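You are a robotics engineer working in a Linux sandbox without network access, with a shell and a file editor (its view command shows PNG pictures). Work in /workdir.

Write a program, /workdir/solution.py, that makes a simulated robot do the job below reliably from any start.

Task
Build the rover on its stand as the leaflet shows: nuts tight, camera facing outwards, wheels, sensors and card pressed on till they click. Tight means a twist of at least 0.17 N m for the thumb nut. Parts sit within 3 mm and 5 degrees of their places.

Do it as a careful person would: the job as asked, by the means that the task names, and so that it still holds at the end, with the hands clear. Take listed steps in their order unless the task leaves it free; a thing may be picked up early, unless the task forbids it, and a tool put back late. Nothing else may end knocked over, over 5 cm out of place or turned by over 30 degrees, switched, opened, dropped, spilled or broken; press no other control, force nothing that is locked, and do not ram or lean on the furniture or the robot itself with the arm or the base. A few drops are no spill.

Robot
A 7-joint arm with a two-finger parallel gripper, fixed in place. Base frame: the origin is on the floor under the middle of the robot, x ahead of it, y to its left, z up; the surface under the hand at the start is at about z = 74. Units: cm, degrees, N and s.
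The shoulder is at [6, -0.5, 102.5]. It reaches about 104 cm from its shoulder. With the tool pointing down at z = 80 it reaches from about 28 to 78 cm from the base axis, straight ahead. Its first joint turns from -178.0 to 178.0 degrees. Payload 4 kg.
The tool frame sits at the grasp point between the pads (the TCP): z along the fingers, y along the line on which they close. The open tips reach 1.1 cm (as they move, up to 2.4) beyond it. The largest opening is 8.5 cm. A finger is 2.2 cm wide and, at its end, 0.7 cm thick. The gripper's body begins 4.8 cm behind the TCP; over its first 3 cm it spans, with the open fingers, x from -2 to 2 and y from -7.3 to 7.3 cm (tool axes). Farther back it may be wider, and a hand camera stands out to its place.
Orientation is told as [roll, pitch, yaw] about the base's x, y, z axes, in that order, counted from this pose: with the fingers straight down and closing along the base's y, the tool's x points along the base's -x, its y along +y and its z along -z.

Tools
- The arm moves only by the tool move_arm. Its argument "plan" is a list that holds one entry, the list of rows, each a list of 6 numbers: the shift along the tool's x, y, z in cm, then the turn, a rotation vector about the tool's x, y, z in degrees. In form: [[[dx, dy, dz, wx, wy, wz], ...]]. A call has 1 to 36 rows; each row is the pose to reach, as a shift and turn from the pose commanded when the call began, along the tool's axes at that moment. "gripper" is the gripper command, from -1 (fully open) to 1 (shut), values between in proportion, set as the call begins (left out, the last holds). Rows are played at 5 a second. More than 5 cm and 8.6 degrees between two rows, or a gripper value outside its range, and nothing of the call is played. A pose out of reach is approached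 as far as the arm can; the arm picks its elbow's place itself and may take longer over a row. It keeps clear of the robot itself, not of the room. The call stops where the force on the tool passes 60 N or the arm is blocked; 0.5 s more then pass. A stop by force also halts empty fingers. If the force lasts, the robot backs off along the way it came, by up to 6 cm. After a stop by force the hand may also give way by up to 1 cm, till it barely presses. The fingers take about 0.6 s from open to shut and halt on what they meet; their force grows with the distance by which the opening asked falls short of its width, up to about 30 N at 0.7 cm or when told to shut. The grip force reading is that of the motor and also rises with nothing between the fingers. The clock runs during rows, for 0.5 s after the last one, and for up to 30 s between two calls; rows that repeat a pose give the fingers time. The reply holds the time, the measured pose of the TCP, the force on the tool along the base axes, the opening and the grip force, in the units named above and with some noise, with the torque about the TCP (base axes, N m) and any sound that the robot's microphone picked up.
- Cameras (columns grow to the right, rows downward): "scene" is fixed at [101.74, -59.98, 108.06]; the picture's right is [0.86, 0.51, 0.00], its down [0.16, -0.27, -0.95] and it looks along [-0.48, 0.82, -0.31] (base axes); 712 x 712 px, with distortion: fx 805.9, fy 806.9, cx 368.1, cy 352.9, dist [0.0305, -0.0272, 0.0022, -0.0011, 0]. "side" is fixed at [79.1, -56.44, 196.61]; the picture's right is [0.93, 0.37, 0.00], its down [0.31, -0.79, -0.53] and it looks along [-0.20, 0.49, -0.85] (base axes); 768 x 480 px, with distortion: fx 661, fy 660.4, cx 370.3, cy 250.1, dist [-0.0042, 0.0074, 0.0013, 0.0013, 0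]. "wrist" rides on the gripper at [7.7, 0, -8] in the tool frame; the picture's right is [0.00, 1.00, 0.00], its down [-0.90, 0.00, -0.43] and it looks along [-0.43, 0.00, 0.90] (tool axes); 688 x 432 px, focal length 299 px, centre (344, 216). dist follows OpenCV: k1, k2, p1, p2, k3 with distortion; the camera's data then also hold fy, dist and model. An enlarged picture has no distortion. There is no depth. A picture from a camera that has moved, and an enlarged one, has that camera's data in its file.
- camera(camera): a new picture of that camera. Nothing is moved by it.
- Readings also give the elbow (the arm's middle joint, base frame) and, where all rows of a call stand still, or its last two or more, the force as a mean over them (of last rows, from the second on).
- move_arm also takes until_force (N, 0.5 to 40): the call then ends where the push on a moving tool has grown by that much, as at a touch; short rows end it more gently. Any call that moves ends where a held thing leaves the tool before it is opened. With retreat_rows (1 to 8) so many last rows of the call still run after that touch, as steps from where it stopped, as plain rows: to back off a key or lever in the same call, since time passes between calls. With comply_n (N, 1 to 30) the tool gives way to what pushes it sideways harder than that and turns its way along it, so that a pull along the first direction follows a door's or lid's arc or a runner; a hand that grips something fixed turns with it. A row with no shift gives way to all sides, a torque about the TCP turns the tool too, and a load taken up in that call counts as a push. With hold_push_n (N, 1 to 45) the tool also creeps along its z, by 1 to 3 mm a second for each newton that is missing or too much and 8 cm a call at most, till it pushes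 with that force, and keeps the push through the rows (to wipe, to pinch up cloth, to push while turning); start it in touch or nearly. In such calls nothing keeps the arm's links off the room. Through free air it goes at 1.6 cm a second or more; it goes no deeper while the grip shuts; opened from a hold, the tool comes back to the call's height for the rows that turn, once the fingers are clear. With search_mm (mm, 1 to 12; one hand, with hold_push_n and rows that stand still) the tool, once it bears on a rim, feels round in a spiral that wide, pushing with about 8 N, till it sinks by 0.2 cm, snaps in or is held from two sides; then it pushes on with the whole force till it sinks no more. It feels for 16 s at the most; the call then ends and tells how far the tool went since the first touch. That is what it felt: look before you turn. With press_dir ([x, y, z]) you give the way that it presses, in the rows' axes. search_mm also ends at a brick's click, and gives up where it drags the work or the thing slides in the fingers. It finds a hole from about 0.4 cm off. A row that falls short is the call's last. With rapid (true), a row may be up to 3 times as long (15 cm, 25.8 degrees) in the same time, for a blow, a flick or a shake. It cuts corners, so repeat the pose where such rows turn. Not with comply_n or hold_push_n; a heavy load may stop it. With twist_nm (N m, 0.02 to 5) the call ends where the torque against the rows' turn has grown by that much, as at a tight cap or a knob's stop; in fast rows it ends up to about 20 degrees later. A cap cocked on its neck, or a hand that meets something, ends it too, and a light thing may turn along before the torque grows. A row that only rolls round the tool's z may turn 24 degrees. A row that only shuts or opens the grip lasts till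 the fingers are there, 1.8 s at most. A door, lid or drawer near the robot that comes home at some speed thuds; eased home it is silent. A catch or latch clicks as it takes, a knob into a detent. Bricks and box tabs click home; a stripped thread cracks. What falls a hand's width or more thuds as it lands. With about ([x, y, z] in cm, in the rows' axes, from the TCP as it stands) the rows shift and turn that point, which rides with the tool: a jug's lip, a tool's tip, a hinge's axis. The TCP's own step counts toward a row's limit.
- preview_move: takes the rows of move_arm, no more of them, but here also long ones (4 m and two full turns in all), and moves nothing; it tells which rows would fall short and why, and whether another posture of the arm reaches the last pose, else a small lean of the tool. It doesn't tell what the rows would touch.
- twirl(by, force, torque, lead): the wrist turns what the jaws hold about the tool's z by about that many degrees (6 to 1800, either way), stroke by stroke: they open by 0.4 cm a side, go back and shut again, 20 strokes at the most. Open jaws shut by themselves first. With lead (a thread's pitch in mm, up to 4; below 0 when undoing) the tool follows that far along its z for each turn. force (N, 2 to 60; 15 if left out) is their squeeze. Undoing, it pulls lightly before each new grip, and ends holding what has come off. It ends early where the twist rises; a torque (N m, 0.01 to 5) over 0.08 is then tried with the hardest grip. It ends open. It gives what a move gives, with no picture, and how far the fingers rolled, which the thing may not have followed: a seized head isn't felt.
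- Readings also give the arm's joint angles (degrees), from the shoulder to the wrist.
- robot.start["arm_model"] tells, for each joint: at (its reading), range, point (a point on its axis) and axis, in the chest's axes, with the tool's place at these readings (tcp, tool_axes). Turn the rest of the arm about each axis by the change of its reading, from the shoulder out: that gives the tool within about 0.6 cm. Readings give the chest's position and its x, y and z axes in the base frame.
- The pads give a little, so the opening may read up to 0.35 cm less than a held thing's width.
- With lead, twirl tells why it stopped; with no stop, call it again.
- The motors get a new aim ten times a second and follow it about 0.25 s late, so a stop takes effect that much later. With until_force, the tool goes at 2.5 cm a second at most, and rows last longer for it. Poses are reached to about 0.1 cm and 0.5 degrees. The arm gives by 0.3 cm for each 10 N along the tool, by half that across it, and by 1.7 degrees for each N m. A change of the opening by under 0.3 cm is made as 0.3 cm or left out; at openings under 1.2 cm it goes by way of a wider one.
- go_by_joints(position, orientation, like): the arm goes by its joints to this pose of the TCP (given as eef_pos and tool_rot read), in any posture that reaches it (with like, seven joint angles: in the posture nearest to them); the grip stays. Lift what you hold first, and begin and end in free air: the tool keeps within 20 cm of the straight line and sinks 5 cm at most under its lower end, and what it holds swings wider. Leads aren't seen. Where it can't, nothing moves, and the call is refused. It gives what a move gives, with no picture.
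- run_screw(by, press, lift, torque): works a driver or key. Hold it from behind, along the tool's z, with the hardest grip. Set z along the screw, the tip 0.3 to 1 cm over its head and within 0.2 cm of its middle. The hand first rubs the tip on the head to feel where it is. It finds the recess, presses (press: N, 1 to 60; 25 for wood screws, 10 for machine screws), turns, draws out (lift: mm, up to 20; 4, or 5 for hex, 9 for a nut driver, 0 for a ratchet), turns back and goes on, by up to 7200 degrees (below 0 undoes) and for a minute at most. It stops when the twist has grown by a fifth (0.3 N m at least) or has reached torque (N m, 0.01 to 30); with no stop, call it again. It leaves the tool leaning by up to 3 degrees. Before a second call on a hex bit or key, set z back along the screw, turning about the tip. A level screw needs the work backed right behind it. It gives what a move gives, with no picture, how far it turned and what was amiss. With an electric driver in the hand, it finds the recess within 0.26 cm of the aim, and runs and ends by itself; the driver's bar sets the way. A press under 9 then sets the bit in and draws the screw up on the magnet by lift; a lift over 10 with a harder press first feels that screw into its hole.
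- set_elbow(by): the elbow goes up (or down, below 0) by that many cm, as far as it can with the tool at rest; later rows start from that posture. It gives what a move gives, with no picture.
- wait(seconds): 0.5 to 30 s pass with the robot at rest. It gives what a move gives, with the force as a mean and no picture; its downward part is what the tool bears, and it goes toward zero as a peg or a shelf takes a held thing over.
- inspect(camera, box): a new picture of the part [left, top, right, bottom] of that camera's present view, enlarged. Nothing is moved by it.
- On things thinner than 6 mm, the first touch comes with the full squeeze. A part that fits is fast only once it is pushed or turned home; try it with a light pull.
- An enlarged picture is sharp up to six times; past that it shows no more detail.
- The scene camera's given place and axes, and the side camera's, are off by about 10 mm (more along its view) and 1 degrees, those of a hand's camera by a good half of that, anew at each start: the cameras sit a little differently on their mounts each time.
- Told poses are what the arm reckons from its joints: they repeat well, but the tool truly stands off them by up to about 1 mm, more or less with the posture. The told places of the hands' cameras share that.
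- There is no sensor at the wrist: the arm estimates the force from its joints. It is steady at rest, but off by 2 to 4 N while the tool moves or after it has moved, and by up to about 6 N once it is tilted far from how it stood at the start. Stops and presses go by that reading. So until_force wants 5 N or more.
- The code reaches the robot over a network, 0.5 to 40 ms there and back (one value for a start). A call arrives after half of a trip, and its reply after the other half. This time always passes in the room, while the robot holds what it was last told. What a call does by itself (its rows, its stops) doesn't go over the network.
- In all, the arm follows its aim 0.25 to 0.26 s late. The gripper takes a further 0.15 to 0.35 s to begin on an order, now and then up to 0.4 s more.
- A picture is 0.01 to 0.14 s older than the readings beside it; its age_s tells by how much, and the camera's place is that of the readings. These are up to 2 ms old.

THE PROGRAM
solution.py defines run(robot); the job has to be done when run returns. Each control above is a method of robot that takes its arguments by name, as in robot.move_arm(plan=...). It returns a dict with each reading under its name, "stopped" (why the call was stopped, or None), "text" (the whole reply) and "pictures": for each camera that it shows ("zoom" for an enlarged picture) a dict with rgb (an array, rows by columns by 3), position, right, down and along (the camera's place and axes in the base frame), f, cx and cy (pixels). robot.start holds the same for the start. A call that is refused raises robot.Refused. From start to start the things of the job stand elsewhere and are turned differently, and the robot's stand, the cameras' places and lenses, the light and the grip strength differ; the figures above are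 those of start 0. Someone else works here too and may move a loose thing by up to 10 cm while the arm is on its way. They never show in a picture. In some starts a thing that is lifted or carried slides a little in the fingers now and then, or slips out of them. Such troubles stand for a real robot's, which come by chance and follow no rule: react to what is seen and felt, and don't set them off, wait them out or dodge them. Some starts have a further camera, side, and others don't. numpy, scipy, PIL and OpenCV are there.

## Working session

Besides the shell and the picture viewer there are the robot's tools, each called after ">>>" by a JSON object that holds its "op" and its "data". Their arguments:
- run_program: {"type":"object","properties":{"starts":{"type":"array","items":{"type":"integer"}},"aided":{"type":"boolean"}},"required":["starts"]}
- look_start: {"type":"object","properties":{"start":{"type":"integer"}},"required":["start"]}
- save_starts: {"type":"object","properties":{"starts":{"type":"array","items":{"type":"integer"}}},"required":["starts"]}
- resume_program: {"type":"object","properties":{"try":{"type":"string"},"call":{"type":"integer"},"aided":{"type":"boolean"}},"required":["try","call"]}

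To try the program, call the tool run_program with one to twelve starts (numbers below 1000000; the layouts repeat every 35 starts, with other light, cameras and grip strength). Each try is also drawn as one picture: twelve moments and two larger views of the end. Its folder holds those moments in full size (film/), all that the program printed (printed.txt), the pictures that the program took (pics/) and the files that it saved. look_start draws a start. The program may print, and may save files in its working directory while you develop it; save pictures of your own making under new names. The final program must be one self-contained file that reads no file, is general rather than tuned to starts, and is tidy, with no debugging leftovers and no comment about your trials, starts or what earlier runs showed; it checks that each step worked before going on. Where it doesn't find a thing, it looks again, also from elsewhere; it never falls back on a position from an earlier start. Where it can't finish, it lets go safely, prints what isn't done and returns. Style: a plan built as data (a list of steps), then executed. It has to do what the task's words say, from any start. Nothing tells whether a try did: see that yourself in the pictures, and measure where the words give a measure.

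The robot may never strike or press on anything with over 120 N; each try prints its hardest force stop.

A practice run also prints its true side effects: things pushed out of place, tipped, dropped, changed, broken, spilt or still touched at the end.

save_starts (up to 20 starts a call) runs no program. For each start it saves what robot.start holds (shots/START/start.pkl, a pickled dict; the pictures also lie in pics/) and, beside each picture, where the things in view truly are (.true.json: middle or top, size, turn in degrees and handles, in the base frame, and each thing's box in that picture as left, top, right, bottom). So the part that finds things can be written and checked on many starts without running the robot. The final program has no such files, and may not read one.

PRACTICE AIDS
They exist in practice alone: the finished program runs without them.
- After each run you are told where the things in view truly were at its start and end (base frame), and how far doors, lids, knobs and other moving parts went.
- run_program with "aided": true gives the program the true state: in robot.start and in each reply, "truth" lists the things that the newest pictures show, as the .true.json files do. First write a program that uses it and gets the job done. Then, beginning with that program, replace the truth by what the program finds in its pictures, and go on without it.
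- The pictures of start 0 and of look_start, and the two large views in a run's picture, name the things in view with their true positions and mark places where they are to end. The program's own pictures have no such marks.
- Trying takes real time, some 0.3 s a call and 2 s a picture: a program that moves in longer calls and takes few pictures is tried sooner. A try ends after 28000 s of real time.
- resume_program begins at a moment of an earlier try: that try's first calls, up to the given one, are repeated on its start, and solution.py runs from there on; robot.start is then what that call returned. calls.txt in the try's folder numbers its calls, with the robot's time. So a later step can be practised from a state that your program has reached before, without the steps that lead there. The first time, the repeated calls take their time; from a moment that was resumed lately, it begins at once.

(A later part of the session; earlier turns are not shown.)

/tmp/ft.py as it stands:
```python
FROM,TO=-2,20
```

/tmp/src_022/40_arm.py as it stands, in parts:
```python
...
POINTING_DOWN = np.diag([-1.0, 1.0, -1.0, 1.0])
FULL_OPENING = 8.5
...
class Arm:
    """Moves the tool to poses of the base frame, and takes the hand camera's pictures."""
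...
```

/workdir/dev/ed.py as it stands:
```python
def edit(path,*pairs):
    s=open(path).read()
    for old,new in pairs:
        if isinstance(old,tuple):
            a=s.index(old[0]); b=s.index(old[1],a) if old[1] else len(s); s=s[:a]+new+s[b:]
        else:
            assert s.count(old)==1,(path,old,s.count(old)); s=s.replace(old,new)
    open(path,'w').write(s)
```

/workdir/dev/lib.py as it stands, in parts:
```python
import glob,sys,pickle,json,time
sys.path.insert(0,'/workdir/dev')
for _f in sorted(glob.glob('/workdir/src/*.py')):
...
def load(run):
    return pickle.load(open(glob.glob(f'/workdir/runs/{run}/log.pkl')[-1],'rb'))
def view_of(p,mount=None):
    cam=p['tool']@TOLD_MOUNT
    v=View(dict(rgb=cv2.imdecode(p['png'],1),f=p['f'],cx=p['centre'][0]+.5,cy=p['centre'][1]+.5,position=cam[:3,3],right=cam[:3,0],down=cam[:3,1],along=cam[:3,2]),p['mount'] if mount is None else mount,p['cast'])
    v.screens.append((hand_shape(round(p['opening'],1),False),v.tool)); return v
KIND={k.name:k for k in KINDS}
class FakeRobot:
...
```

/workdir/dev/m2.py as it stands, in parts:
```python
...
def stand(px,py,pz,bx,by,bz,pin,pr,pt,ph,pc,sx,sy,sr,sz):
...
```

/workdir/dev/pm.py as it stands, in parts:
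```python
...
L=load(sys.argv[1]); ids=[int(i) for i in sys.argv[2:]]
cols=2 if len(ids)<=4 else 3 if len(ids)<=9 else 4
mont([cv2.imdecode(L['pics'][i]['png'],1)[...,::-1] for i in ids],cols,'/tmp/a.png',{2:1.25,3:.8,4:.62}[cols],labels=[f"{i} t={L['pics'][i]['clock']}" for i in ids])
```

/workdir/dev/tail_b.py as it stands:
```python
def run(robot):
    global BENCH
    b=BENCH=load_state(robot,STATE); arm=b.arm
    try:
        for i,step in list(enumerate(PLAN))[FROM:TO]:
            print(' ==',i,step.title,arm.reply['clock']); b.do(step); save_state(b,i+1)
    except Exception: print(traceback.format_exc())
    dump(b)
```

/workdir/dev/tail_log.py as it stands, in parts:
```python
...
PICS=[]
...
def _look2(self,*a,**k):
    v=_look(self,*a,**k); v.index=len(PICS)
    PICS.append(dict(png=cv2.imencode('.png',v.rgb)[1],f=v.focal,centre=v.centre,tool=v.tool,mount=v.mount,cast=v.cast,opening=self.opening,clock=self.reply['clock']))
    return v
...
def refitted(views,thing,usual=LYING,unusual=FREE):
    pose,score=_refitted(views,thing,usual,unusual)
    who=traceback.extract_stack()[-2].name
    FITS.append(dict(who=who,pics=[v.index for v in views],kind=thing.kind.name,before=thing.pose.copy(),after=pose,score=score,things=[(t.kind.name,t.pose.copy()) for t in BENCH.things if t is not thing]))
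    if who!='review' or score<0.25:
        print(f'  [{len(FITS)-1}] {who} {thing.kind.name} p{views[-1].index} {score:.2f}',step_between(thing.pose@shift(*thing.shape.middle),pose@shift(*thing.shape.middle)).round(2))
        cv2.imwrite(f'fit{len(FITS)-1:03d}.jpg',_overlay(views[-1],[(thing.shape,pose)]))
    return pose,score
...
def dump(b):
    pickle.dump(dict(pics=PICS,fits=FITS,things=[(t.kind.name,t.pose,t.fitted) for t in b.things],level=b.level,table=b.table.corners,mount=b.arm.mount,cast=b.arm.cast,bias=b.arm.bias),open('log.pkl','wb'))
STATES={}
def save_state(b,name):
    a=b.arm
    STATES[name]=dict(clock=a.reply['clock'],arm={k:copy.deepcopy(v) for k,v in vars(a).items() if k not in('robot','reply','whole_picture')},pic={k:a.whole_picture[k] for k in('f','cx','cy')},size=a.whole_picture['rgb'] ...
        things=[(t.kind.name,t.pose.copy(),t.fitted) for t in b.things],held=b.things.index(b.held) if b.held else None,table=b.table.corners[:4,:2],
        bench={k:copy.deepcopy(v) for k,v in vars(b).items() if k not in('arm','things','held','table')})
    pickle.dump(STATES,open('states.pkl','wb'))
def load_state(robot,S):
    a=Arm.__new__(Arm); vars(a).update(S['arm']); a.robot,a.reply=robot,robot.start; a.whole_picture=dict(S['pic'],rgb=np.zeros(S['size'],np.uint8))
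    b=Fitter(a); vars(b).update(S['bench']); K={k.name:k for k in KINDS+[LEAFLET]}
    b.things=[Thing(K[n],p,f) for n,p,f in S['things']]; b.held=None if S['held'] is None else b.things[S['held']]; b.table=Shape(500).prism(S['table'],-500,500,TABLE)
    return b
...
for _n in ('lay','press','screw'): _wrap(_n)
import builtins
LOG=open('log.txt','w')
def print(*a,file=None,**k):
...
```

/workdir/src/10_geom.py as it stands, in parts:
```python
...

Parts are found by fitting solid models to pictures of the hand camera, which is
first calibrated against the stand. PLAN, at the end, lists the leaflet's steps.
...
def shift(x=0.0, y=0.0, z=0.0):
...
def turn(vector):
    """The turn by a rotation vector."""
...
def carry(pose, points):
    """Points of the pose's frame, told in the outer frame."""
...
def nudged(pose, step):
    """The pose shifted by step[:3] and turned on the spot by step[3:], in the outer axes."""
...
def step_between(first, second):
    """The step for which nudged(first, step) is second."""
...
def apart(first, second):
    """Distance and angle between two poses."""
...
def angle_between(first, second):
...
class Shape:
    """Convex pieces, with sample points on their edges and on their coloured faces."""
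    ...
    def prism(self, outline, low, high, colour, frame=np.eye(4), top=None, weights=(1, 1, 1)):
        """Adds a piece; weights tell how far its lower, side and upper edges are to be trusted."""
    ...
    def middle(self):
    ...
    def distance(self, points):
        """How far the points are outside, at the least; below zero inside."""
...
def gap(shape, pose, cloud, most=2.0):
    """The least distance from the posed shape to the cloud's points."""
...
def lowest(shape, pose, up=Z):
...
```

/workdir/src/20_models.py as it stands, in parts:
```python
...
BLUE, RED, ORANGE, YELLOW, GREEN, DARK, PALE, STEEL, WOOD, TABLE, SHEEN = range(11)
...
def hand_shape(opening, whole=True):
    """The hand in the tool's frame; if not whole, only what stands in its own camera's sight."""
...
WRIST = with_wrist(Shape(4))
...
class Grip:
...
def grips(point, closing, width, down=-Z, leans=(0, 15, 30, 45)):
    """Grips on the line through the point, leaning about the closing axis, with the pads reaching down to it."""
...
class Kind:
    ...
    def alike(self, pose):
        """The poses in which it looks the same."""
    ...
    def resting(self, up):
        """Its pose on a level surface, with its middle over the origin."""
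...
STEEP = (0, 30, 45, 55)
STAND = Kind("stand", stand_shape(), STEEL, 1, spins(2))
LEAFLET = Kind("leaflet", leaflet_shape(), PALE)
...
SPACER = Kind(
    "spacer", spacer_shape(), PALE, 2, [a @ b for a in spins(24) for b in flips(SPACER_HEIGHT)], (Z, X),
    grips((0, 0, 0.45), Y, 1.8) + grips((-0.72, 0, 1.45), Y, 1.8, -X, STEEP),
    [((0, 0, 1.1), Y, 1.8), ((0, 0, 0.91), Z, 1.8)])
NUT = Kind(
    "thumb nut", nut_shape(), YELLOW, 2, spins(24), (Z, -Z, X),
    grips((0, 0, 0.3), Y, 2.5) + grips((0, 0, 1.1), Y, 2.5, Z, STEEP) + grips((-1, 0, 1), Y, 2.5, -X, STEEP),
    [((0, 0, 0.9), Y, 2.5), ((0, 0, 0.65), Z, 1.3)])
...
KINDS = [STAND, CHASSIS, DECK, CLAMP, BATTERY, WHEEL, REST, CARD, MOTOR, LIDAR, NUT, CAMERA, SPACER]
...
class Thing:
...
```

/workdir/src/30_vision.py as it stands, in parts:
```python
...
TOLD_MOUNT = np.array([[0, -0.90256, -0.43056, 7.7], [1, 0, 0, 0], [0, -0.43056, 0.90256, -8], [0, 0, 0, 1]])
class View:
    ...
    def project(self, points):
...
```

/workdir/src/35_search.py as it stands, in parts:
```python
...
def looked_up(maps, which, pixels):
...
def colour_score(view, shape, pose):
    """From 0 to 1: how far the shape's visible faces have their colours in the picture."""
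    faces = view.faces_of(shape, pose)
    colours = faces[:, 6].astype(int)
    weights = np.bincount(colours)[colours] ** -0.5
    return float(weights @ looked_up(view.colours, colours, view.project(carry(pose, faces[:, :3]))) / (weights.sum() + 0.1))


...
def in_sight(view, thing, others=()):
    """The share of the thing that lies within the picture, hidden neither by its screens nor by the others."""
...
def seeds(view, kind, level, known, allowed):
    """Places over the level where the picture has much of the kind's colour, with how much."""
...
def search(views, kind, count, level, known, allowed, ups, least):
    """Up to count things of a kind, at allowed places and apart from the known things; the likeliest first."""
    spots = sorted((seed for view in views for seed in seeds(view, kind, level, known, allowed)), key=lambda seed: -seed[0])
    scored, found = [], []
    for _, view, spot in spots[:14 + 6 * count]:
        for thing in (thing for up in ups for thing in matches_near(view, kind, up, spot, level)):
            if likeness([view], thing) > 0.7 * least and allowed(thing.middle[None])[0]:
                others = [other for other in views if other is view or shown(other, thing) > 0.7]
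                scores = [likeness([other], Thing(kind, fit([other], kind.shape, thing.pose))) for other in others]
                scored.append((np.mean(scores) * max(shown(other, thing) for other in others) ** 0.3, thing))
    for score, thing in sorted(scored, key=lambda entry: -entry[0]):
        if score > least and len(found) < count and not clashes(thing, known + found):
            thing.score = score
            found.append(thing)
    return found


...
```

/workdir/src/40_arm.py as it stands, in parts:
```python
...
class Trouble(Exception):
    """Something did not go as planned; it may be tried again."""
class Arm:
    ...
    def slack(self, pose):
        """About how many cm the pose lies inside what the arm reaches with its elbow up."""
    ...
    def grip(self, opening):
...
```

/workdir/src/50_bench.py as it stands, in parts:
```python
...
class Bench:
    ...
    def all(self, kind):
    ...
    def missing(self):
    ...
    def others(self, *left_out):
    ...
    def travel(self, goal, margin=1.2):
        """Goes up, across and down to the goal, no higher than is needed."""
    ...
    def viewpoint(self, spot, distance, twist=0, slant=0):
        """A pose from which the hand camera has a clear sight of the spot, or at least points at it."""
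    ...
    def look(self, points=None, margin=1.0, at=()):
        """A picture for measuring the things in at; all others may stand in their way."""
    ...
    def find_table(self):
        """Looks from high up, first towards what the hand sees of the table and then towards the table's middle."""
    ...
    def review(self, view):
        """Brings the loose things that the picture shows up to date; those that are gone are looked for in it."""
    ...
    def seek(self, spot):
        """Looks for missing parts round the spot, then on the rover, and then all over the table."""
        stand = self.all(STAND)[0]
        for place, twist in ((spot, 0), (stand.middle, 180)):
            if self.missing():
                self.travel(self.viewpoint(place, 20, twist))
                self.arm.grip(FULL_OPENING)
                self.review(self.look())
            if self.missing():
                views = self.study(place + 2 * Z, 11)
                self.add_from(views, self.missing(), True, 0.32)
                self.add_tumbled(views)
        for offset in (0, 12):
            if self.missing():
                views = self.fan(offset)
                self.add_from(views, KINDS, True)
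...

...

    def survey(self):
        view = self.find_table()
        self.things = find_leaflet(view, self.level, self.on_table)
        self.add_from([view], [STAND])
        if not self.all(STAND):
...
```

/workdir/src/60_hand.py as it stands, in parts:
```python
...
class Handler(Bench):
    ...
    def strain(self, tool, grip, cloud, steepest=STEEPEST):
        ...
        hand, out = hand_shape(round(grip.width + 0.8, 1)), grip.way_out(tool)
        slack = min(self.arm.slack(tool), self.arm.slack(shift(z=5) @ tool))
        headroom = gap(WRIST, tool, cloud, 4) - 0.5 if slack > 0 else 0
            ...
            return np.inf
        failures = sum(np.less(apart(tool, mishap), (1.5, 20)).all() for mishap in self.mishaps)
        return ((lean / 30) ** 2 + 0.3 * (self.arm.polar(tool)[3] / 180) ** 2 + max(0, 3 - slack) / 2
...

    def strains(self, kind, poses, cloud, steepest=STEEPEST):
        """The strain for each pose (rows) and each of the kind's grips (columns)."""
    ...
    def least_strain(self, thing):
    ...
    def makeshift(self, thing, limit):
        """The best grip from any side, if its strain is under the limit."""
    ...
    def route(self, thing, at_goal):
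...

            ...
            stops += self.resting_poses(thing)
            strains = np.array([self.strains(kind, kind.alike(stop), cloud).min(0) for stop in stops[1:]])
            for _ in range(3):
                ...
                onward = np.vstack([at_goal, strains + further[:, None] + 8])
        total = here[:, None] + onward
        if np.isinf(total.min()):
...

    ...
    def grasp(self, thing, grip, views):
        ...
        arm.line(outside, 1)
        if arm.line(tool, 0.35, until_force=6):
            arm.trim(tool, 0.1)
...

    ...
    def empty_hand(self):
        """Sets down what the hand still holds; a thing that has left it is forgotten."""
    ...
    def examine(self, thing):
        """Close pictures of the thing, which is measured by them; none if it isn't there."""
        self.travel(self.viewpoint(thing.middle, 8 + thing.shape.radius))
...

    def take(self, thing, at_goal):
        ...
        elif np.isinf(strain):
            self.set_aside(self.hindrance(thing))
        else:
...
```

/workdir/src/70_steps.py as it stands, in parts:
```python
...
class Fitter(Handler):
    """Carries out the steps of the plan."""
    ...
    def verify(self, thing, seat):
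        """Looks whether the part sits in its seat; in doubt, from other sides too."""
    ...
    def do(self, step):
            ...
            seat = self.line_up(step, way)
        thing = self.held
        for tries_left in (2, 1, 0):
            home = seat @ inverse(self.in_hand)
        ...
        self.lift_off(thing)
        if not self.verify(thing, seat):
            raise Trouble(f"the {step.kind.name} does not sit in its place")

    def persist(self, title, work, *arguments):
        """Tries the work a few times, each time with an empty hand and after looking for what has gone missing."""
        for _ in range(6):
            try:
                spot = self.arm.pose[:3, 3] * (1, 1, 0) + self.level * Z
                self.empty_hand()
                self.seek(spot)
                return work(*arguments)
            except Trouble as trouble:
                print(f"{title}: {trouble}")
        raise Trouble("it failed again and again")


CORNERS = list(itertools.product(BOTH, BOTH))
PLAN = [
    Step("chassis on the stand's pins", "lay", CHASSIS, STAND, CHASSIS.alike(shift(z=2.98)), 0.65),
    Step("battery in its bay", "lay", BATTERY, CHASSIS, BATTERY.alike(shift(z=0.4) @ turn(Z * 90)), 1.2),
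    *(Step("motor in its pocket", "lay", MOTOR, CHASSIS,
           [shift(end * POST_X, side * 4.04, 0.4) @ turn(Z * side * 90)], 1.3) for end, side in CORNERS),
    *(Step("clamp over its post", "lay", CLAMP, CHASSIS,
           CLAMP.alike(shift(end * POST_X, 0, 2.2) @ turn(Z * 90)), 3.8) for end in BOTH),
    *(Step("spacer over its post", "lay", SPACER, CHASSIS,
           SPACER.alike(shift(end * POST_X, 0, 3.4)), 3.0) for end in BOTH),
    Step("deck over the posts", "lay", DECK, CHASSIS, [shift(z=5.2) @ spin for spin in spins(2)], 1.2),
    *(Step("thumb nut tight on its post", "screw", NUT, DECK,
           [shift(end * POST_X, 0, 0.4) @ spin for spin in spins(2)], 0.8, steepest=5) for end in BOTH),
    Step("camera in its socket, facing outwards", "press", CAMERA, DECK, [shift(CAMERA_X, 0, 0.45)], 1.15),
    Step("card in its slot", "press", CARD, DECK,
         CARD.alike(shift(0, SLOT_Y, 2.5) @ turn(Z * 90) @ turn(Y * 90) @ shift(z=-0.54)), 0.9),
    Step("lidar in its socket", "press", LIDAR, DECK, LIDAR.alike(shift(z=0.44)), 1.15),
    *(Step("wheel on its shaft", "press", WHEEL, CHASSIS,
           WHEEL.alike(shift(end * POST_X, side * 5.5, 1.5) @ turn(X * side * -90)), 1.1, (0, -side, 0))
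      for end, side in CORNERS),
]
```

```bash
cd /workdir && cat > /tmp/e3.py <<'E'
import sys; sys.path.insert(0,'/workdir/dev')
from ed import edit
edit('src/50_bench.py',
('''        stand = self.all(STAND)[0]
        for place, twist in ((spot, 0), (stand.middle, 180)):''','''        for place, twist in ((spot, 0), (self.all(STAND)[0].middle, 170)):'''),
('''    def survey(self):
        view = self.find_table()
''','''    def survey(self):
        """Finds the table, the leaflet, the stand and the parts."""
        view = self.find_table()
'''))
edit('src/60_hand.py',
('''        self.review(self.look())
        if thing in self.things:
''','''        missing = self.missing()
        self.review(self.look())
        if thing in self.things and set(self.missing()) <= set(missing):
'''),('none if it isn\'t there.','none if it or a neighbour has gone.'))
edit('src/70_steps.py',
('''        thing = self.held
        for tries_left''','''        thing, clicks = self.held, self.arm.clicks
        for tries_left'''),
(('        if not self.verify(thing, seat):','CORNERS = '),'''        if not self.verify(thing, seat):
            if step.action != "press" or self.arm.clicks == clicks:
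                raise Trouble(f"the {step.kind.name} does not sit in its place")
            print(f"{step.title}: it has clicked, but can't be made out there")
            thing.pose, thing.fitted = seat, True

    def recover(self):
        """Empties the hand and looks for what has gone missing."""
        spot = self.arm.pose[:3, 3] * (1, 1, 0) + self.level * Z
        self.empty_hand()
        if any(thing.fitted for thing in self.things):
            self.seek(spot)

    def persist(self, title, work, *arguments):
        """Tries the work a few times; tells whether it was done."""
        for attempt in range(6):
            try:
                if attempt or self.held:
                    self.recover()
                work(*arguments)
                return True
            except Trouble as trouble:
                print(f"{title}: {trouble}")
        return False

    def withdraw(self):
        """Takes the empty hand up and away, and looks whether the rover still sits on its stand."""
        self.travel(self.viewpoint(self.all(STAND)[0].middle + 8 * Z, 16))
        self.arm.grip(FULL_OPENING)
        view = self.look(self.all(STAND)[0].middle[None] + 6 * Z, 11)
        for thing in self.things:
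            if thing.fitted and in_sight(view, thing, self.others(thing)) > 0.5:
                pose, score = refitted([view], thing)
                if score < 0.2 or apart(pose, thing.pose)[0] > 0.5:
                    print(f"The {thing.kind.name} may have left its place.")


'''))
s=open('src/70_steps.py').read()
s+='''

def run(robot):
    fitter, to_do = Fitter(Arm(robot)), list(PLAN)
    if fitter.persist("finding the parts", fitter.survey):
        fitter.persist("making room round the stand", fitter.make_room)
        while to_do and fitter.persist(to_do[0].title, fitter.do, to_do[0]):
            to_do.pop(0)
        fitter.persist("taking the hand away", fitter.withdraw)
    print("Not done: " + "; ".join(step.title for step in to_do) if to_do else "The rover is built.")
'''
open('src/70_steps.py','w').write(s)
edit('dev/tail_log.py',("png=cv2.imencode('.png',v.rgb)[1],",""),
("table=b.table.corners,mount","table=b.table and b.table.corners,mount"),
("    who=traceback.extract_stack()[-2].name\n","    who=[f.name for f in traceback.extract_stack()[:-1] if f.name!='measure'][-1]\n"),
("        bench={k:copy.deepcopy(v) for k,v in vars(b).items() if k not in('arm','things','held','table')})","        bench={k:copy.deepcopy(v) for k,v in vars(b).items() if k not in('arm','things','held','table','grip','phantoms')},grip=b.grip and vars(b.grip))"),
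("b.table=Shape(500)","b.grip=S['grip'] and Grip(**S['grip']); b.table=Shape(500)"),
("import builtins\n",'''def _trace(name,tell=lambda self,r,*a:''):
    f=getattr(Fitter,name)
    def g(self,*a,**k):
        t=time.process_time(); r=f(self,*a,**k)
        print('  ',name,*[x.kind.name for x in a if isinstance(x,Thing)],tell(self,r,*a),'t',self.arm.reply['clock'],'cpu',round(time.process_time()-t,1),'p',len(PICS)-1)
        return r
    setattr(Fitter,name,g)
for _n in ('seek','add_tumbled'): _trace(_n,lambda s,r,*a:[k.name for k in s.missing()])
for _n in ('study','put_down','set_aside'): _trace(_n)
_trace('makeshift',lambda s,r,*a:r is not None)
_push=Arm.push
def _push2(self,goal,pace,force):
    _push(self,goal,pace,force); print('     push',force,step_between(goal,self.pose)[:3].round(2),self.reply.get('heard') or '')
Arm.push=_push2
import builtins
'''))
edit('dev/lib.py',("""    return pickle.load(open(glob.glob(f'/workdir/runs/{run}/log.pkl')[-1],'rb'))
""","""    f=sorted(glob.glob(f'/workdir/runs/{run}/log.pkl'))[-1]; L=pickle.load(open(f,'rb'))
    fs=sorted((x for x in glob.glob(f[:-7]+'pics/*.png') if '/000_' not in x),key=lambda x:int(x.split('/')[-1].split('_')[0]))
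    for p,x in zip(L['pics'],fs): p['file']=x
    return L
def rgb_of(p):
    return cv2.imdecode(p['png'],1) if 'png' in p else cv2.imread(p['file'])[...,::-1].copy()
"""),("rgb=cv2.imdecode(p['png'],1),f=","rgb=rgb_of(p),f="))
edit('dev/pm.py',("cv2.imdecode(L['pics'][i]['png'],1)","rgb_of(L['pics'][i])"))
E
python /tmp/e3.py; cat > dev/tail_a.py <<'E'
import resource
_persist=Fitter.persist
def _persist2(self,title,work,*a):
    i=next((i for i,s in enumerate(ALL_STEPS) if a and s is a[0]),None)
    print(' ==',i,title,self.arm.reply['clock'])
    r=_persist(self,title,work,*a)
    if work.__name__=='survey':
        print(' ',step_between(TOLD_MOUNT,self.arm.mount),round(self.level,3),' '.join(f'{t.kind.name[:3]}{getattr(t,"score",0):.2f}' for t in self.things))
    if r and self.table: save_state(self,{'survey':-1,'make_room':0,'withdraw':99}[work.__name__] if i is None else i+1)
    dump(self)
    return r
Fitter.persist=_persist2
_recover=Fitter.recover
def _recover2(self):
    if self.table: save_state(self,f't{int(self.arm.reply["clock"])}'); print('   recover',self.arm.reply['clock']); dump(self)
    _recover(self)
Fitter.recover=_recover2
ALL_STEPS=PLAN
def run(robot):
    global BENCH
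    t=time.time()
    b=BENCH=load_state(robot,STATE) if 'STATE' in globals() else Fitter(Arm(robot))
    try:
        ok=FROM>=-1 or b.persist('survey',b.survey)
        if ok and FROM<0: b.persist('room',b.make_room)
        if ok and b.missing() and not b.held and FROM>=0: b.recover()
        done=ok and all(b.persist(step.title,b.do,step) for step in PLAN[max(0,FROM):TO])
        if ok: b.persist('withdraw',b.withdraw)
        print('ALL DONE' if done else 'FAILED','real',round(time.time()-t),'cpu',round(time.process_time()),'MB',resource.getrusage(0).ru_maxrss//1024)
    except Exception: print(traceback.format_exc())
    dump(b)
E
echo "FROM,TO=-2,20" > /tmp/ft.py; bash dev/build.sh dev/tail_log.py /tmp/ft.py dev/tail_a.py
cat > dev/names.py <<'E'
# undefined and unused names
import ast,sys,builtins,symtable,re
src=open(sys.argv[1]).read(); top=symtable.symtable(src,'s','exec')
G={s.get_name() for s in top.get_symbols() if s.is_assigned() or s.is_imported() or s.is_namespace()}
def walk(t):
    for s in t.get_symbols():
        if s.is_global() and s.is_referenced() and s.get_name() not in G and not hasattr(builtins,s.get_name()): print('undefined',s.get_name(),t.get_name())
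        if t.get_type()=='function' and s.is_local() and not s.is_referenced() and s.get_name() not in('_','self','.0') and not any(s.get_name() in [x.get_name() for x in c.get_symbols()] for c in t.get_children()): print('unused local',s.get_name(),t.get_name())
    for c in t.get_children(): walk(c)
walk(top)
tree=ast.parse(src); defs={n.name for n in ast.walk(tree) if isinstance(n,ast.FunctionDef)}
for n in sorted(G|defs):
    if len(re.findall(r'\b'+n+r'\b',src))<2: print('unused',n)
stored={n.attr for n in ast.walk(tree) if isinstance(n,ast.Attribute) and isinstance(n.ctx,ast.Store)}|defs|{n.target.id for n in ast.walk(tree) if isinstance(n,ast.AnnAssign)}
for n in ast.walk(tree):
    if isinstance(n,ast.Attribute) and isinstance(n.value,ast.Name) and n.value.id in('self','arm','thing','grip','kind','step','view') and n.attr not in stored: print('attr?',n.value.id,n.attr,n.lineno)
for i,l in enumerate(src.split('\n')):
    if len(l)>120: print('long',i+1,len(l))
E
cat src/*.py > /tmp/all.py; python dev/names.py /tmp/all.py
```

```text
1968 solution.py
unused local smooth _add_edges
unused local share _add_edges
unused local pose alike
unused local directions directions_like
unused local ups makeshifts
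unused local vivid __init__
unused local xx ridges
unused local xy ridges
unused local yy ridges
unused local square widened_ridges
unused local base adjust
unused local tolerance adjust
unused local at lambda
unused local eye in_sight
unused local thing likeness
unused local unusual refitted
unused local level table_in
unused local aside find_leaflet
unused local reaches matches_near
unused local facing glimpses
unused local edges glimpses
unused local faces glimpses
unused local level find_tumbled
unused local reaches find_tumbled
unused local others find_tumbled
unused local ray find_tumbled
unused local back follow
unused local pace arc
unused local kind all
unused local left_out others
unused local at look
unused local at lambda
unused local steepest strains
unused local near strains
unused local pose strains
unused local ahead free_spot
unused local cloud free_spot
unused local spot resting_poses
unused local cloud pick
unused local lift pick
unused local cloud line_up
unused local short enter
unused local step lay
unused local sense screw
unused local end genexpr
unused run
long 778 125
long 915 124
```

```bash
cd /workdir && sed -i "/unused local/d" dev/names.py && cat > dev/mock.py <<'E'
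# smoke test of the logic with a kinematic robot and perfect vision
from lib import *
import collections,random
random.seed(int(sys.argv[2])); DROP=float(sys.argv[3])
S=pickle.load(open(f'/workdir/runs/{sys.argv[1]}/states.pkl','rb'))[-1]
class Robot:
    class Refused(Exception): pass
    def __init__(s): s.start=FakeRobot.start; s.pose=S['arm']['aim']; s.w=8.5; s.t=0; s.n=0
    def reply(s,stopped=None,**k):
        s.n+=1
        return dict(eef_pos=s.pose[:3,3].copy(),tool_rot=Rotation.from_matrix((s.pose@POINTING_DOWN)[:3,:3]).as_euler('xyz',degrees=True),stopped=stopped,contact_force=[0,0,0],grip_width=s.w,clock=s.t,**k)
    def move_arm(s,plan,gripper=None,**k):
        assert 1<=len(plan[0])<=36; p0=s.pose; stopped=None; who=sys._getframe(3).f_code.co_name
        for r in plan[0]:
            p=p0@nudged(np.eye(4),np.array(r)); d,a=apart(p,s.pose); assert d<=5 and (a<=8.6 or a<=24 and d<1e-3),(d,a); s.pose=p; s.t+=.2
            if b.held and who=='travel' and random.random()<DROP:
                s.w-=1.1; stopped='left'; t=b.held; up=random.choice(t.kind.ups)
                for j in range(1000):
                    q=Thing(t.kind,shift(*(p[:2,3]+np.random.randn(2)*.1*j),b.level)@turn(Z*random.random()*360)@t.kind.resting(up))
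                    if min(min(o.distance(q.cloud).min(),q.distance(o.cloud).min()) for o in b.others())>0.05: break
                LOST.append(q); print('drop',t.kind.name,up); break
        if gripper is not None:
            w=(1-gripper)/2*8.5; s.w=w+1.1 if sys._getframe(4).f_code.co_name=='grasp' and w<s.w and b.in_hand is not LAST[0] else w; LAST[0]=b.in_hand
        s.t+=.5
        return s.reply(stopped,heard='snap' if k.get('until_force',0)>15 else None)
    def twirl(s,**k): s.pose=s.pose@turn(Z*90); return s.reply('the twist at the wrist rose to the torque asked for' if random.random()<.3 else None)
    def camera(s,**k):
        c=s.pose@TOLD_MOUNT; p=dict(s.start['pictures']['wrist'],position=c[:3,3],right=c[:3,0],down=c[:3,1],along=c[:3,2]); return dict(pictures=dict(wrist=p,zoom=p))
    inspect=camera
LOST=[]; LAST=[None]
def refitted(views,thing,usual=None,unusual=None): return thing.pose,.6
def likeness(views,thing): return .6
def search(*a): return []
def find_tumbled(views,kind,*a):
    f=[t for t in LOST if t.kind is kind][:1]
    for t in f: LOST.remove(t)
    return f
r=Robot(); a=Arm(r); vars(a).update(S['arm']); a.bias=np.zeros(3); a.reply=r.reply()
b=Fitter(a); b.level=S['bench']['level']; KIND['leaflet']=LEAFLET; b.things=[Thing(KIND[n],p,f) for n,p,f in S['things']]; b.table=Shape(500).prism(S['table'],-500,500,TABLE)
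for n in('put_down','makeshift','hindrance'):
    def w(f,n):
        def g(self,*a):
            t=time.time(); x=f(self,*a); print('   ',n,x is not None,round(time.time()-t,1)); return x
        return g
    setattr(Fitter,n,w(getattr(Fitter,n),n))
b.persist('room',b.make_room)
for st in PLAN:
    if not b.persist(st.title,b.do,st): print('FAILED',st.title); break
b.persist('w',b.withdraw); print('end',r.t,r.n,time.process_time())
E
cd dev; (timeout 500 python mock.py 022_start47 1 0 2>&1 | tail -20 > /tmp/o1 &) ; timeout 500 python mock.py 022_start70 1 0.03 2>&1 | tail -70; cat /tmp/o1
```

```text
(no output)
```

```bash
cd /workdir/dev; sed -i "s|^from lib import \*|exec(open('/workdir/dev/lib.py').read())|" mock.py; (timeout -s INT 100 python -u mock.py 022_start47 1 0 2>&1 | tail -12 > /tmp/o1 &) ; timeout -s INT 100 python -u mock.py 022_start70 1 0.03 2>&1 | tail -70; cat /tmp/o1
```

```text
drop motor [1. 0. 0.]
room: the arm did not arrive: left
drop motor [1. 0. 0.]
room: the arm did not arrive: left
    put_down False 0.1
    put_down False 0.9
drop battery [0. 0. 1.]
battery in its bay: the arm did not arrive: left
drop battery [1. 0. 0.]
battery in its bay: the arm did not arrive: left
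    put_down False 0.2
drop battery [1. 0. 0.]
battery in its bay: the arm did not arrive: left
drop battery [0. 0. 1.]
battery in its bay: the arm did not arrive: left
drop motor [1. 0. 0.]
motor in its pocket: the arm did not arrive: left
drop clamp [0. 0. 1.]
clamp over its post: the arm did not arrive: left
drop clamp [-0. -0. -1.]
clamp over its post: the arm did not arrive: left
drop clamp [0. 1. 0.]
clamp over its post: the arm did not arrive: left
clamp over its post: the fingers did not get hold of the clamp
clamp over its post: the fingers did not get hold of the clamp
clamp over its post: the fingers did not get hold of the clamp
FAILED clamp over its post
end 601.9999999999993 347 25.05899807
```

```bash
cd /workdir/dev; cat /tmp/o1; sed -i "s|s.w=w+1.1 if|s.w=sys._getframe(4).f_locals['grip'].width if|" mock.py; (timeout -s INT 250 python -u mock.py 022_start87 2 0.015 2>&1 | grep -v "arrive: left" | tail -42 > /tmp/o1 &) ; timeout -s INT 250 python -u mock.py 022_start70 3 0.015 2>&1 | grep -v "arrive: left"| tail -50; sleep 15; echo; cat /tmp/o1
```

```text
drop motor [1. 0. 0.]
    put_down False 0.1
    put_down False 0.7
    put_down False 1.4
drop motor [1. 0. 0.]
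drop spacer [1. 0. 0.]
    makeshift False 40.7
spacer over its post: the spacer can't be gripped where it lies
    makeshift False 34.2
spacer over its post: the spacer can't be gripped where it lies
    makeshift False 27.8
spacer over its post: the spacer can't be gripped where it lies
    makeshift False 18.5
spacer over its post: the spacer can't be gripped where it lies
    makeshift False 10.3
spacer over its post: the spacer can't be gripped where it lies
FAILED spacer over its post
end 414.6999999999892 238 163.77790251

    put_down False 1.7
    put_down False 1.3
    put_down False 0.8
    put_down False 0.1
    put_down False 0.2
    put_down False 0.9
drop motor [0. 0. 1.]
    makeshift True 1.9
    put_down False 0.9
drop motor [0. 0. 1.]
drop spacer [1. 0. 0.]
    makeshift True 11.1
drop spacer [1. 0. 0.]
    makeshift True 13.2
    put_down False 2.2
drop spacer [0. 0. 1.]
    makeshift False 22.4
spacer over its post: the spacer can't be gripped where it lies
    makeshift False 19.3
spacer over its post: the spacer can't be gripped where it lies
    makeshift False 18.8
spacer over its post: the spacer can't be gripped where it lies
FAILED spacer over its post
end 586.7999999999973 347 118.862498853
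 wrist / span + np.sqrt(self.upper_arm ** 2 - along ** 2) * upward
                                   ~~~~~~~^^^^^^^^^^^^^^^^^^^^^^^^^^^^^^^^^^
KeyboardInterrupt
```

```bash
cd /workdir/dev; cat > g1.py <<'E'
exec(open('/workdir/dev/lib.py').read())
SS=pickle.load(open('/workdir/runs/022_start47/states.pkl','rb'))
def bench(k):
    S=SS[k]; a=Arm(FakeRobot); b=Fitter(a); b.level=S['bench']['level']; KIND['leaflet']=LEAFLET; b.things=[Thing(KIND[n],p,f) for n,p,f in S['things'] if f]; return b
for k,kind,up in ((8,SPACER,Z),(8,SPACER,X),(11,NUT,Z)):
    b=bench(k); st=b.all(STAND)[0].pose; print(kind.name,up,len(kind.makeshifts))
    for x,y in ((0,5.3),(0,6),(0,7),(5,5.3),(5,6),(5,7),(10.4,0),(11.5,0)):
        t=Thing(kind,st@shift(x,y)@kind.resting(up)); t0=time.time(); s=b.least_strain(t); t1=time.time()
        print(x,y,round(s,1),round(t1-t0,1), '' if s<10 else b.makeshift(t,s-6) is not None,round(time.time()-t1,1))
E
OMP_NUM_THREADS=1 OPENBLAS_NUM_THREADS=1 timeout 500 python -u g1.py
```

```text
spacer [0. 0. 1.] 576
0 5.3 inf 1.3 True 7.2
0 6 inf 1.1 True 5.3
0 7 1.9 1.0  0.0
5 5.3 inf 0.9 True 5.9
5 6 inf 1.0 True 4.7
5 7 2.4 0.9  0.0
10.4 0 2.4 0.8  0.0
11.5 0 2.1 0.7  0.0
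spacer [1. 0. 0.] 576
0 5.3 inf 0.1 True 13.7
0 6 inf 0.1 True 8.9
0 7 inf 0.1 True 1.6
5 5.3 inf 0.1 False 6.2
5 6 inf 0.0 True 4.3
5 7 inf 0.0 True 1.8
10.4 0 8.9 0.0  0.0
11.5 0 4.9 0.0  0.0
thumb nut [0. 0. 1.] 576
0 5.3 inf 0.9 True 3.4
0 6 inf 0.9 True 2.0
0 7 2.7 0.9  0.0
5 5.3 inf 1.0 False 3.2
5 6 inf 0.9 True 2.4
5 7 3.5 0.9  0.0
10.4 0 2.7 0.7  0.0
11.5 0 2.3 0.6  0.0
```

```bash
cd /workdir; python - <<'E'
import sys; sys.path.insert(0,'/workdir/dev')
from ed import edit
edit('src/60_hand.py',(('        slack = min(self.arm.slack(tool)','        failures = '),'''        slack, room = min(self.arm.slack(tool), self.arm.slack(shift(z=5) @ tool)), 1
        for back in (0, 1.2, 3):
            room = gap(hand, shift(*out * back) @ tool, cloud, room) if slack > 0 else 0
            if room < 0.05:
                return np.inf
        headroom = gap(WRIST, tool, cloud, 4) - 0.5
        if headroom <= 0:
            return np.inf
'''))
edit('src/35_search.py',('''    return float(weights @ looked_up(view.colours, colours, view.project(carry(pose, faces[:, :3]))) / (weights.sum() + 0.1))
''','''    hits = looked_up(view.colours, colours, view.project(carry(pose, faces[:, :3])))
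    return float(weights @ hits / (weights.sum() + 0.1))
'''),('''    spots = sorted((seed for view in views for seed in seeds(view, kind, level, known, allowed)), key=lambda seed: -seed[0])
    scored, found = [], []
    for _, view, spot in spots[:14 + 6 * count]:''','''    spots = [seed for view in views for seed in seeds(view, kind, level, known, allowed)]
    scored, found = [], []
    for _, view, spot in sorted(spots, key=lambda seed: -seed[0])[:14 + 6 * count]:'''))
E
cd dev; export OMP_NUM_THREADS=1 OPENBLAS_NUM_THREADS=1; (timeout -s INT 250 python -u mock.py 022_start87 2 0 2>&1 | grep -v "arrive: left" | tail -12 > /tmp/o1 &) ; timeout -s INT 250 python -u mock.py 022_start70 5 0.008 2>&1 | grep -v "arrive: left"| tail -30; echo; cat /tmp/o1
```

```text
drop motor [0. 0. 1.]
    put_down False 0.1
drop thumb nut [1. 0. 0.]
thumb nut tight on its post: no grip takes the thumb nut to its goal
thumb nut tight on its post: no grip takes the thumb nut to its goal
thumb nut tight on its post: no grip takes the thumb nut to its goal
thumb nut tight on its post: no grip takes the thumb nut to its goal
thumb nut tight on its post: no grip takes the thumb nut to its goal
thumb nut tight on its post: no grip takes the thumb nut to its goal
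FAILED thumb nut tight on its post
end 444.29999999998853 271 33.485416465

    put_down False 1.1
    put_down False 0.8
    put_down False 0.5
    put_down False 0.1
    put_down False 0.1
    put_down False 0.4
end 736.4000000000217 447 22.881467722
```

```bash
cd /workdir/dev; cat > g2.py <<'E'
exec(open('/workdir/dev/lib.py').read())
for kind in KINDS:
    if len(kind.ups)<2: continue
    print(kind.name)
    def need(up,g):
        r=[(max(0,0.06-lowest(hand_shape(g.width),p@g.tool)),angle_between((p@g.tool)[:3,2],-Z)) for p in kind.alike(kind.resting(up))]
        r=[x for x in r if x[1]<62]; return min(r) if r else None
    N=[[need(u,g) for g in kind.grips] for u in kind.ups]
    for i,u in enumerate(kind.ups):
        out=[]
        for j,v in enumerate(kind.ups):
            c=[(round(b[0],2),round(a[1]),round(b[1])) for a,b in zip(N[i],N[j]) if a and b and a[0]==0]
            if c: out.append(f'{j}:{tuple(map(float,min(c)))}')
        print('  ',i,u,*out)
E
python g2.py
```

```text
clamp
   0 [0. 0. 1.] 0:(0.0, 0.0, 0.0) 3:(0.0, 30.0, 60.0)
   1 [-0. -0. -1.] 1:(0.0, 0.0, 0.0) 3:(0.0, 30.0, 60.0)
   2 [0. 1. 0.] 2:(0.0, 0.0, 0.0) 3:(0.0, 30.0, 60.0)
   3 [1. 0. 0.] 0:(0.0, 45.0, 45.0) 1:(0.0, 45.0, 45.0) 2:(0.0, 45.0, 45.0) 3:(0.0, 45.0, 45.0)
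battery
   0 [0. 0. 1.] 0:(0.0, 0.0, 0.0) 1:(0.0, 30.0, 60.0) 2:(0.0, 30.0, 60.0)
   1 [0. 1. 0.] 0:(0.0, 45.0, 45.0) 1:(0.0, 0.0, 0.0)
   2 [1. 0. 0.] 0:(0.0, 45.0, 45.0) 2:(0.0, 0.0, 0.0)
wheel
   0 [0. 0. 1.] 0:(0.0, 0.0, 0.0) 2:(0.0, 30.0, 60.0)
   1 [-0. -0. -1.] 1:(0.0, 0.0, 0.0) 2:(0.0, 30.0, 60.0)
   2 [1. 0. 0.] 0:(0.0, 30.0, 60.0) 1:(0.0, 35.0, 55.0) 2:(0.0, 0.0, 0.0)
motor
   0 [0. 0. 1.] 0:(0.0, 0.0, 0.0) 1:(0.0, 30.0, 60.0)
   1 [1. 0. 0.] 0:(0.0, 30.0, 60.0) 1:(0.0, 0.0, 0.0)
lidar
   0 [0. 0. 1.] 0:(0.0, 0.0, 0.0) 1:(0.0, 35.0, 62.0)
   1 [ 0.993  0.    -0.119] 0:(0.0, 37.0, 60.0) 1:(0.0, 7.0, 7.0) 2:(0.0, 23.0, 60.0)
   2 [-0. -0. -1.] 1:(0.0, 30.0, 53.0) 2:(0.0, 0.0, 0.0)
thumb nut
   0 [0. 0. 1.] 0:(0.0, 0.0, 0.0) 2:(0.34, 30.0, 60.0)
   1 [-0. -0. -1.] 1:(0.0, 0.0, 0.0) 2:(0.34, 30.0, 60.0)
   2 [1. 0. 0.] 0:(0.56, 30.0, 60.0) 1:(1.27, 30.0, 60.0) 2:(0.0, 0.0, 0.0)
camera
   0 [0. 0. 1.] 0:(0.0, 0.0, 0.0) 1:(0.0, 35.0, 55.0) 2:(0.0, 35.0, 55.0) 3:(0.0, 35.0, 55.0) 4:(0.0, 35.0, 55.0)
   1 [1. 0. 0.] 0:(0.0, 30.0, 60.0) 1:(0.0, 0.0, 0.0) 5:(0.63, 30.0, 60.0)
   2 [-1. -0. -0.] 0:(0.0, 30.0, 60.0) 2:(0.0, 0.0, 0.0) 5:(0.63, 30.0, 60.0)
   3 [0. 1. 0.] 0:(0.0, 30.0, 60.0) 3:(0.0, 0.0, 0.0) 5:(0.63, 30.0, 60.0)
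   4 [-0. -1. -0.] 0:(0.0, 30.0, 60.0) 4:(0.0, 0.0, 0.0) 5:(0.63, 30.0, 60.0)
   5 [-0. -0. -1.] 1:(0.67, 30.0, 60.0) 2:(0.15, 30.0, 60.0) 5:(0.0, 0.0, 0.0)
spacer
   0 [0. 0. 1.] 0:(0.0, 0.0, 0.0) 1:(0.65, 30.0, 60.0)
   1 [1. 0. 0.] 0:(0.16, 30.0, 60.0) 1:(0.0, 0.0, 0.0)
```

```bash
cd /workdir; python - <<'E'
import sys; sys.path.insert(0,'/workdir/dev')
from ed import edit
edit('src/60_hand.py',(('            strains = np.array([self.strains(kind, kind.alike(stop)','        total = here'),'''            taking, leaving = (np.array([self.strains(kind, kind.alike(shift(z=drop) @ stop), cloud).min(0)
                                         for stop in stops[1:]]) for drop in (0, 0.5))
            for _ in range(3):
                further = (taking[:, None] + onward).min((1, 2))
                onward = np.vstack([at_goal, np.minimum(taking, leaving + 8) + further[:, None] + 8])
'''))
edit('src/20_models.py',('grips((-0.72, 0, 1.45), Y, 1.8, -X, STEEP)','grips((-0.76, 0, 1.7), Y, 1.8, -X, STEEP)'),
('''grips((0, 0, 1.1), Y, 2.5, Z, STEEP) + grips((-1, 0, 1), Y, 2.5, -X, STEEP),''','''grips((0, 0, 1.15), Y, 2.5, Z, STEEP)
    + grips((-1.1, 0, 1.7), Y, 2.5, -X, STEEP),'''))
E
cd dev; export OMP_NUM_THREADS=1 OPENBLAS_NUM_THREADS=1; python g2.py | grep -A3 "nut\|spacer"; sed -i "s/random.random()<DROP:/random.random()<DROP and (len(sys.argv)<5 or b.held.kind.name[:3] in sys.argv[4]) and norm((p[:3,3]-b.all(STAND)[0].middle)[:2])>14:/" mock.py;  (timeout -s INT 280 python -u mock.py 022_start87 2 0.04 cam,lid,whe,car 2>&1 | grep -v "arrive: left" | tail -32 > /tmp/o1 &) ; timeout -s INT 280 python -u mock.py 022_start70 5 0.1 thu 2>&1 | grep -v "arrive: left"| tail -30; echo; sleep 20; cat /tmp/o1
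```

```text
thumb nut
   0 [0. 0. 1.] 0:(0.0, 0.0, 0.0) 2:(0.0, 35.0, 55.0)
   1 [-0. -0. -1.] 1:(0.0, 0.0, 0.0) 2:(0.34, 30.0, 60.0)
   2 [1. 0. 0.] 0:(0.0, 30.0, 60.0) 1:(1.97, 30.0, 60.0) 2:(0.0, 0.0, 0.0)
--
spacer
   0 [0. 0. 1.] 0:(0.0, 0.0, 0.0) 1:(0.0, 35.0, 55.0)
   1 [1. 0. 0.] 0:(0.0, 30.0, 60.0) 1:(0.0, 0.0, 0.0)
    put_down False 0.7
    put_down False 0.1
drop thumb nut [-0. -0. -1.]
drop thumb nut [0. 0. 1.]
    put_down False 0.2
end 751.3000000000244 445 54.924523155

    put_down False 1.1
    put_down False 0.9
    put_down False 0.7
    put_down False 0.1
    put_down False 0.2
    put_down False 0.5
drop card [0. 0. 1.]
end 768.100000000027 464 29.853032039
```

```bash
cd /workdir; pgrep -af mock.py; cat src/*.py > /tmp/all.py; python dev/names.py /tmp/all.py; cat src/70_steps.py | sed -n 1,235p
```

```text
unused run

# ---------------------------------------------------------------- fitting the parts

NUT_STROKE = 90  # a wider one would take the fingers against the camera's socket
NUT_TORQUES = 0.33, 0.25  # N m: over the 0.17 asked for, as the reading is rough; the second if the pads slip
NUT_PITCH = 1  # mm
PUSHES = 12, 20, 28, 38  # N
GIVE = 0.075  # cm by which the arm may yield for each newton
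ASIDES = np.vstack([(0, 0), circle(0.1)[[0, 12, 4, 16, 8, 20]], circle(0.21)[::3]])


@dataclass
class Step:
    title: str
    action: str  # the method of Fitter that takes the part home
    kind: Kind
    base: Kind  # the part in whose frame the seats are told
    seats: list  # poses that are all right
    stroke: float  # how far before its seat the part enters
    way: tuple = (0, 0, -1)  # the direction in which it goes home, in the base's frame
    steepest: float = STEEPEST

    def has_entered(self, thing, seat, way):
        offset = thing.middle - carry(seat, thing.shape.middle)
        return (-0.3 < -offset @ way < self.stroke and norm(offset - way * (way @ offset)) < 0.35
                and apart(nearest(self.kind.alike(thing.pose), seat), seat)[1] < 12)


class Fitter(Handler):
    """Carries out the steps of the plan."""

    def seats(self, step):
        return [self.all(step.base)[0].pose @ seat for seat in step.seats]

    def in_the_way(self, thing):
        """Whether the loose part lies where the rover would hinder the hand from taking it."""
        rover = Thing(ROVER, self.all(STAND)[0].pose)
        distance = rover.distance(thing.cloud * (1, 1, 0) + (self.level + 4) * Z).min()
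        if thing.fitted or thing.kind is CHASSIS or not thing.kind.grips or distance > 10:
            return False
        now, then = (self.strains(thing.kind, thing.kind.alike(thing.pose), cloud).min()
                     for cloud in (rover.cloud[:0], rover.cloud))
        return distance < 1 or then > now + 1.5

    def make_room(self):
        for _ in range(20):
            things = [thing for thing in self.things if self.in_the_way(thing)]
            if not things:
                return
            self.set_aside(min(things, key=self.least_strain))

    def loose(self, kind):
        return [thing for thing in self.all(kind) if not thing.fitted]

    def fetch(self, step):
        """Takes up a loose part for the step, the nearest to the stand first, in a grip that suits its seat."""
        stand = self.all(STAND)[0]
        for _ in range(8):
            if not self.loose(step.kind):
                raise Trouble(f"no {step.kind.name} was found")
            thing = min(self.loose(step.kind),
                        key=lambda thing: stand.distance(thing.middle[None] * (1, 1, 0) + self.level * Z)[0])
            if self.take(thing, self.strains(step.kind, self.seats(step), self.cloud(thing), step.steepest).min(0)):
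                return
        raise Trouble(f"the {step.kind.name} could not be taken up")

    def regrasp(self, step, way):
        """Takes hold of a part that has been left on its way into the seat, if there is one; gives that seat."""
        for thing, seat in itertools.product(self.loose(step.kind), self.seats(step)):
            if step.has_entered(thing, seat, way) and self.examine(thing) and step.has_entered(thing, seat, way):
                likes = step.kind.alike(thing.pose)
                strains = self.strains(step.kind, likes, self.cloud(thing), step.steepest)
                like, grip = np.unravel_index(strains.argmin(), strains.shape)
                if np.isfinite(strains.min()):
                    thing.pose = likes[like]
                    self.grasp(thing, step.kind.grips[grip], [])
                    return nearest(step.kind.alike(seat), thing.pose)
        return None

    def line_up(self, step, way):
        """Brings the held part to just before a seat; gives that seat as it is seen from there."""
        base, cloud = self.all(step.base)[0], self.cloud()
        strains = [self.strain(seat @ inverse(self.in_hand), self.grip, cloud) for seat in self.seats(step)]
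        if np.isinf(min(strains)):
            raise Trouble(f"the {step.kind.name} sits badly in the fingers")
        seat, grasp = step.seats[int(np.argmin(strains))], self.in_hand
        self.travel(shift(*-way * (step.stroke + 1.4)) @ base.pose @ seat @ inverse(self.in_hand))
        if not self.check_grasp():
            raise Trouble(f"the {step.kind.name} can't be made out in the fingers")
        if np.greater(apart(inverse(grasp), inverse(self.in_hand)), (0.3, 3)).any():
            return self.line_up(step, way)
        seen, score = refitted([self.look(base.cloud, 0.5, [base])], base, SEATED, None)
        if score < 0.2 or apart(seen, base.pose)[0] > 0.35:
            seen = base.pose
        before = shift(*-way * (step.stroke + 0.25)) @ seen @ seat @ inverse(self.in_hand)
        self.move(before, 0.3, until_force=10)
        self.arm.trim(before, 0.06, way)
        return seen @ seat

    def shortfall(self, home, way):
        return (home[:3, 3] - self.arm.pose[:3, 3]) @ way

    def enter(self, home, way, depth):
        """Moves the part on till it touches. While that is over depth before home, it tries a little to each side."""
        arm, centred = self.arm, home @ self.in_hand
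        for index, aside in enumerate(ASIDES):
            aside = carry(turn(swing(Z, way)), (*aside, 0))
            goal = nudged(centred, np.r_[aside, way * (0, 0.8, -0.8)[index % 3]]) @ inverse(self.in_hand)
            if index:
                short = self.shortfall(home, way)
                arm.follow([shift(*-way * 0.4) @ arm.aim]
                           + [shift(*-way * (short + back)) @ goal for back in (0.55, 0.55, 0.4, 0.25)])
            arm.push(shift(*way * 0.1) @ goal, 0.15, 6)
            self.check_hold()
            if self.shortfall(home, way) < depth:
                return True
        return False

    def lay(self, step, home, way):
        return self.enter(home, way, 0.25)

    def press(self, step, home, way):
        """Pushes harder and harder till the part clicks."""
        arm, clicks = self.arm, self.arm.clicks
        if not self.enter(home, way, step.stroke - 0.3):
            return False
        for force in PUSHES:
            if arm.clicks == clicks:
                depth = self.shortfall(home, way) + 0.1 + GIVE * force
                arm.push(shift(*way * depth) @ arm.aim, max(0.12, depth / 19), force)
                self.check_hold()
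        return arm.clicks > clicks or self.shortfall(home, way) < 0.15

    def screw(self, step, home, way):
        """Starts the nut on its thread, spins it down in quick strokes and tightens it."""
        arm, seat, half = self.arm, home @ self.in_hand, NUT_STROKE // 2
        if not self.enter(home, way, step.stroke - 0.05):
            return False
        height = self.shortfall(home, way)
        yaw = step_between(seat, nearest(self.seats(step), seat))[5]
        angles = [*np.linspace(0, yaw + half, int(abs(yaw + half) / 7) + 2), *(yaw + np.arange(half, -half, -7))]
        arm.follow([shift(z=height - 0.08) @ seat @ turn(Z * angle) @ inverse(self.in_hand) for angle in angles],
                   twist_nm=0.4)
        self.let_go()
        start = nearest([seat @ turn(Z * (yaw + half)) @ grip.tool for grip in NUT.grips if grip.tool[2, 2] < -0.999],
                        turn(Z * (yaw + half)) @ home)
        self.move(start, 1)
        rolls = np.linspace(-NUT_STROKE, NUT_STROKE, 9).clip(0)
        strokes = int(np.clip(height, 0, 0.53) * 3600 / (NUT_PITCH * NUT_STROKE))
        for sense, opening in [(1, self.width - 0.8), (-1, self.width + 0.8)] * strokes:
            if not arm.follow([arm.aim @ turn(Z * sense * roll) for roll in rolls], opening, twist_nm=0.4):
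                break
        arm.grip(self.width + 0.9)
        for torque in NUT_TORQUES:
            for _ in range(14):
                self.move(start, 1)
                if arm.call("twirl", by=NUT_STROKE, force=20, torque=torque, lead=NUT_PITCH)["stopped"]:
                    break
            if "rose to the torque" in str(arm.reply["stopped"]):
                return True
        raise Trouble("the nut does not get tight")

    def verify(self, thing, seat):
        """Looks whether the part sits in its seat; in doubt, from other sides too."""
        thing.pose, views = seat, []
        self.move(shift(z=0.6 * thing.shape.radius) @ self.arm.aim, 2, settle=1)
        for twist in (None, 60, -60):
            if twist is not None:
                self.travel(self.viewpoint(thing.middle, 6 + thing.shape.radius, twist, 15))
            views.append(self.look(thing.cloud, 1, [thing]))
            pose, score = refitted(views, thing)
            distance, angle = apart(*(at @ shift(*thing.shape.middle) for at in (pose, seat)))
            thing.fitted = score > 0.2 and distance < 0.3 and angle < 5
            if thing.fitted:
                break
        thing.pose = pose
        return thing.fitted

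    def do(self, step):
        way = self.all(step.base)[0].pose[:3, :3] @ step.way
        seat = self.regrasp(step, way)
        if seat is None:
            self.fetch(step)
            seat = self.line_up(step, way)
        thing, clicks = self.held, self.arm.clicks
        for tries_left in (2, 1, 0):
            home = seat @ inverse(self.in_hand)
            if getattr(self, step.action)(step, home, way):
                break
            self.move(shift(*-way * (step.stroke + 1.4 - self.shortfall(home, way))) @ self.arm.aim, 0.4)
            if not tries_left:
                raise Trouble(f"the {step.kind.name} does not go home")
            seat = self.line_up(step, way)
        if self.held:
            self.let_go()
        self.lift_off(thing)
        if not self.verify(thing, seat):
            if step.action != "press" or self.arm.clicks == clicks:
                raise Trouble(f"the {step.kind.name} does not sit in its place")
            print(f"{step.title}: it has clicked, but can't be made out there")
            thing.pose, thing.fitted = seat, True

    def recover(self):
        """Empties the hand and looks for what has gone missing."""
        spot = self.arm.pose[:3, 3] * (1, 1, 0) + self.level * Z
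        self.empty_hand()
        if any(thing.fitted for thing in self.things):
            self.seek(spot)

    def persist(self, title, work, *arguments):
        """Tries the work a few times; tells whether it was done."""
        for attempt in range(6):
            try:
                if attempt or self.held:
                    self.recover()
                work(*arguments)
                return True
            except Trouble as trouble:
                print(f"{title}: {trouble}")
        return False

    def withdraw(self):
        """Takes the empty hand up and away, and looks whether the rover still sits on its stand."""
        self.travel(self.viewpoint(self.all(STAND)[0].middle + 8 * Z, 16))
        self.arm.grip(FULL_OPENING)
        view = self.look(self.all(STAND)[0].middle[None] + 6 * Z, 11)
        for thing in self.things:
            if thing.fitted and in_sight(view, thing, self.others(thing)) > 0.5:
                pose, score = refitted([view], thing)
                if score < 0.2 or apart(pose, thing.pose)[0] > 0.5:
                    print(f"The {thing.kind.name} may have left its place.")


CORNERS = list(itertools.product(BOTH, BOTH))
PLAN = [
```

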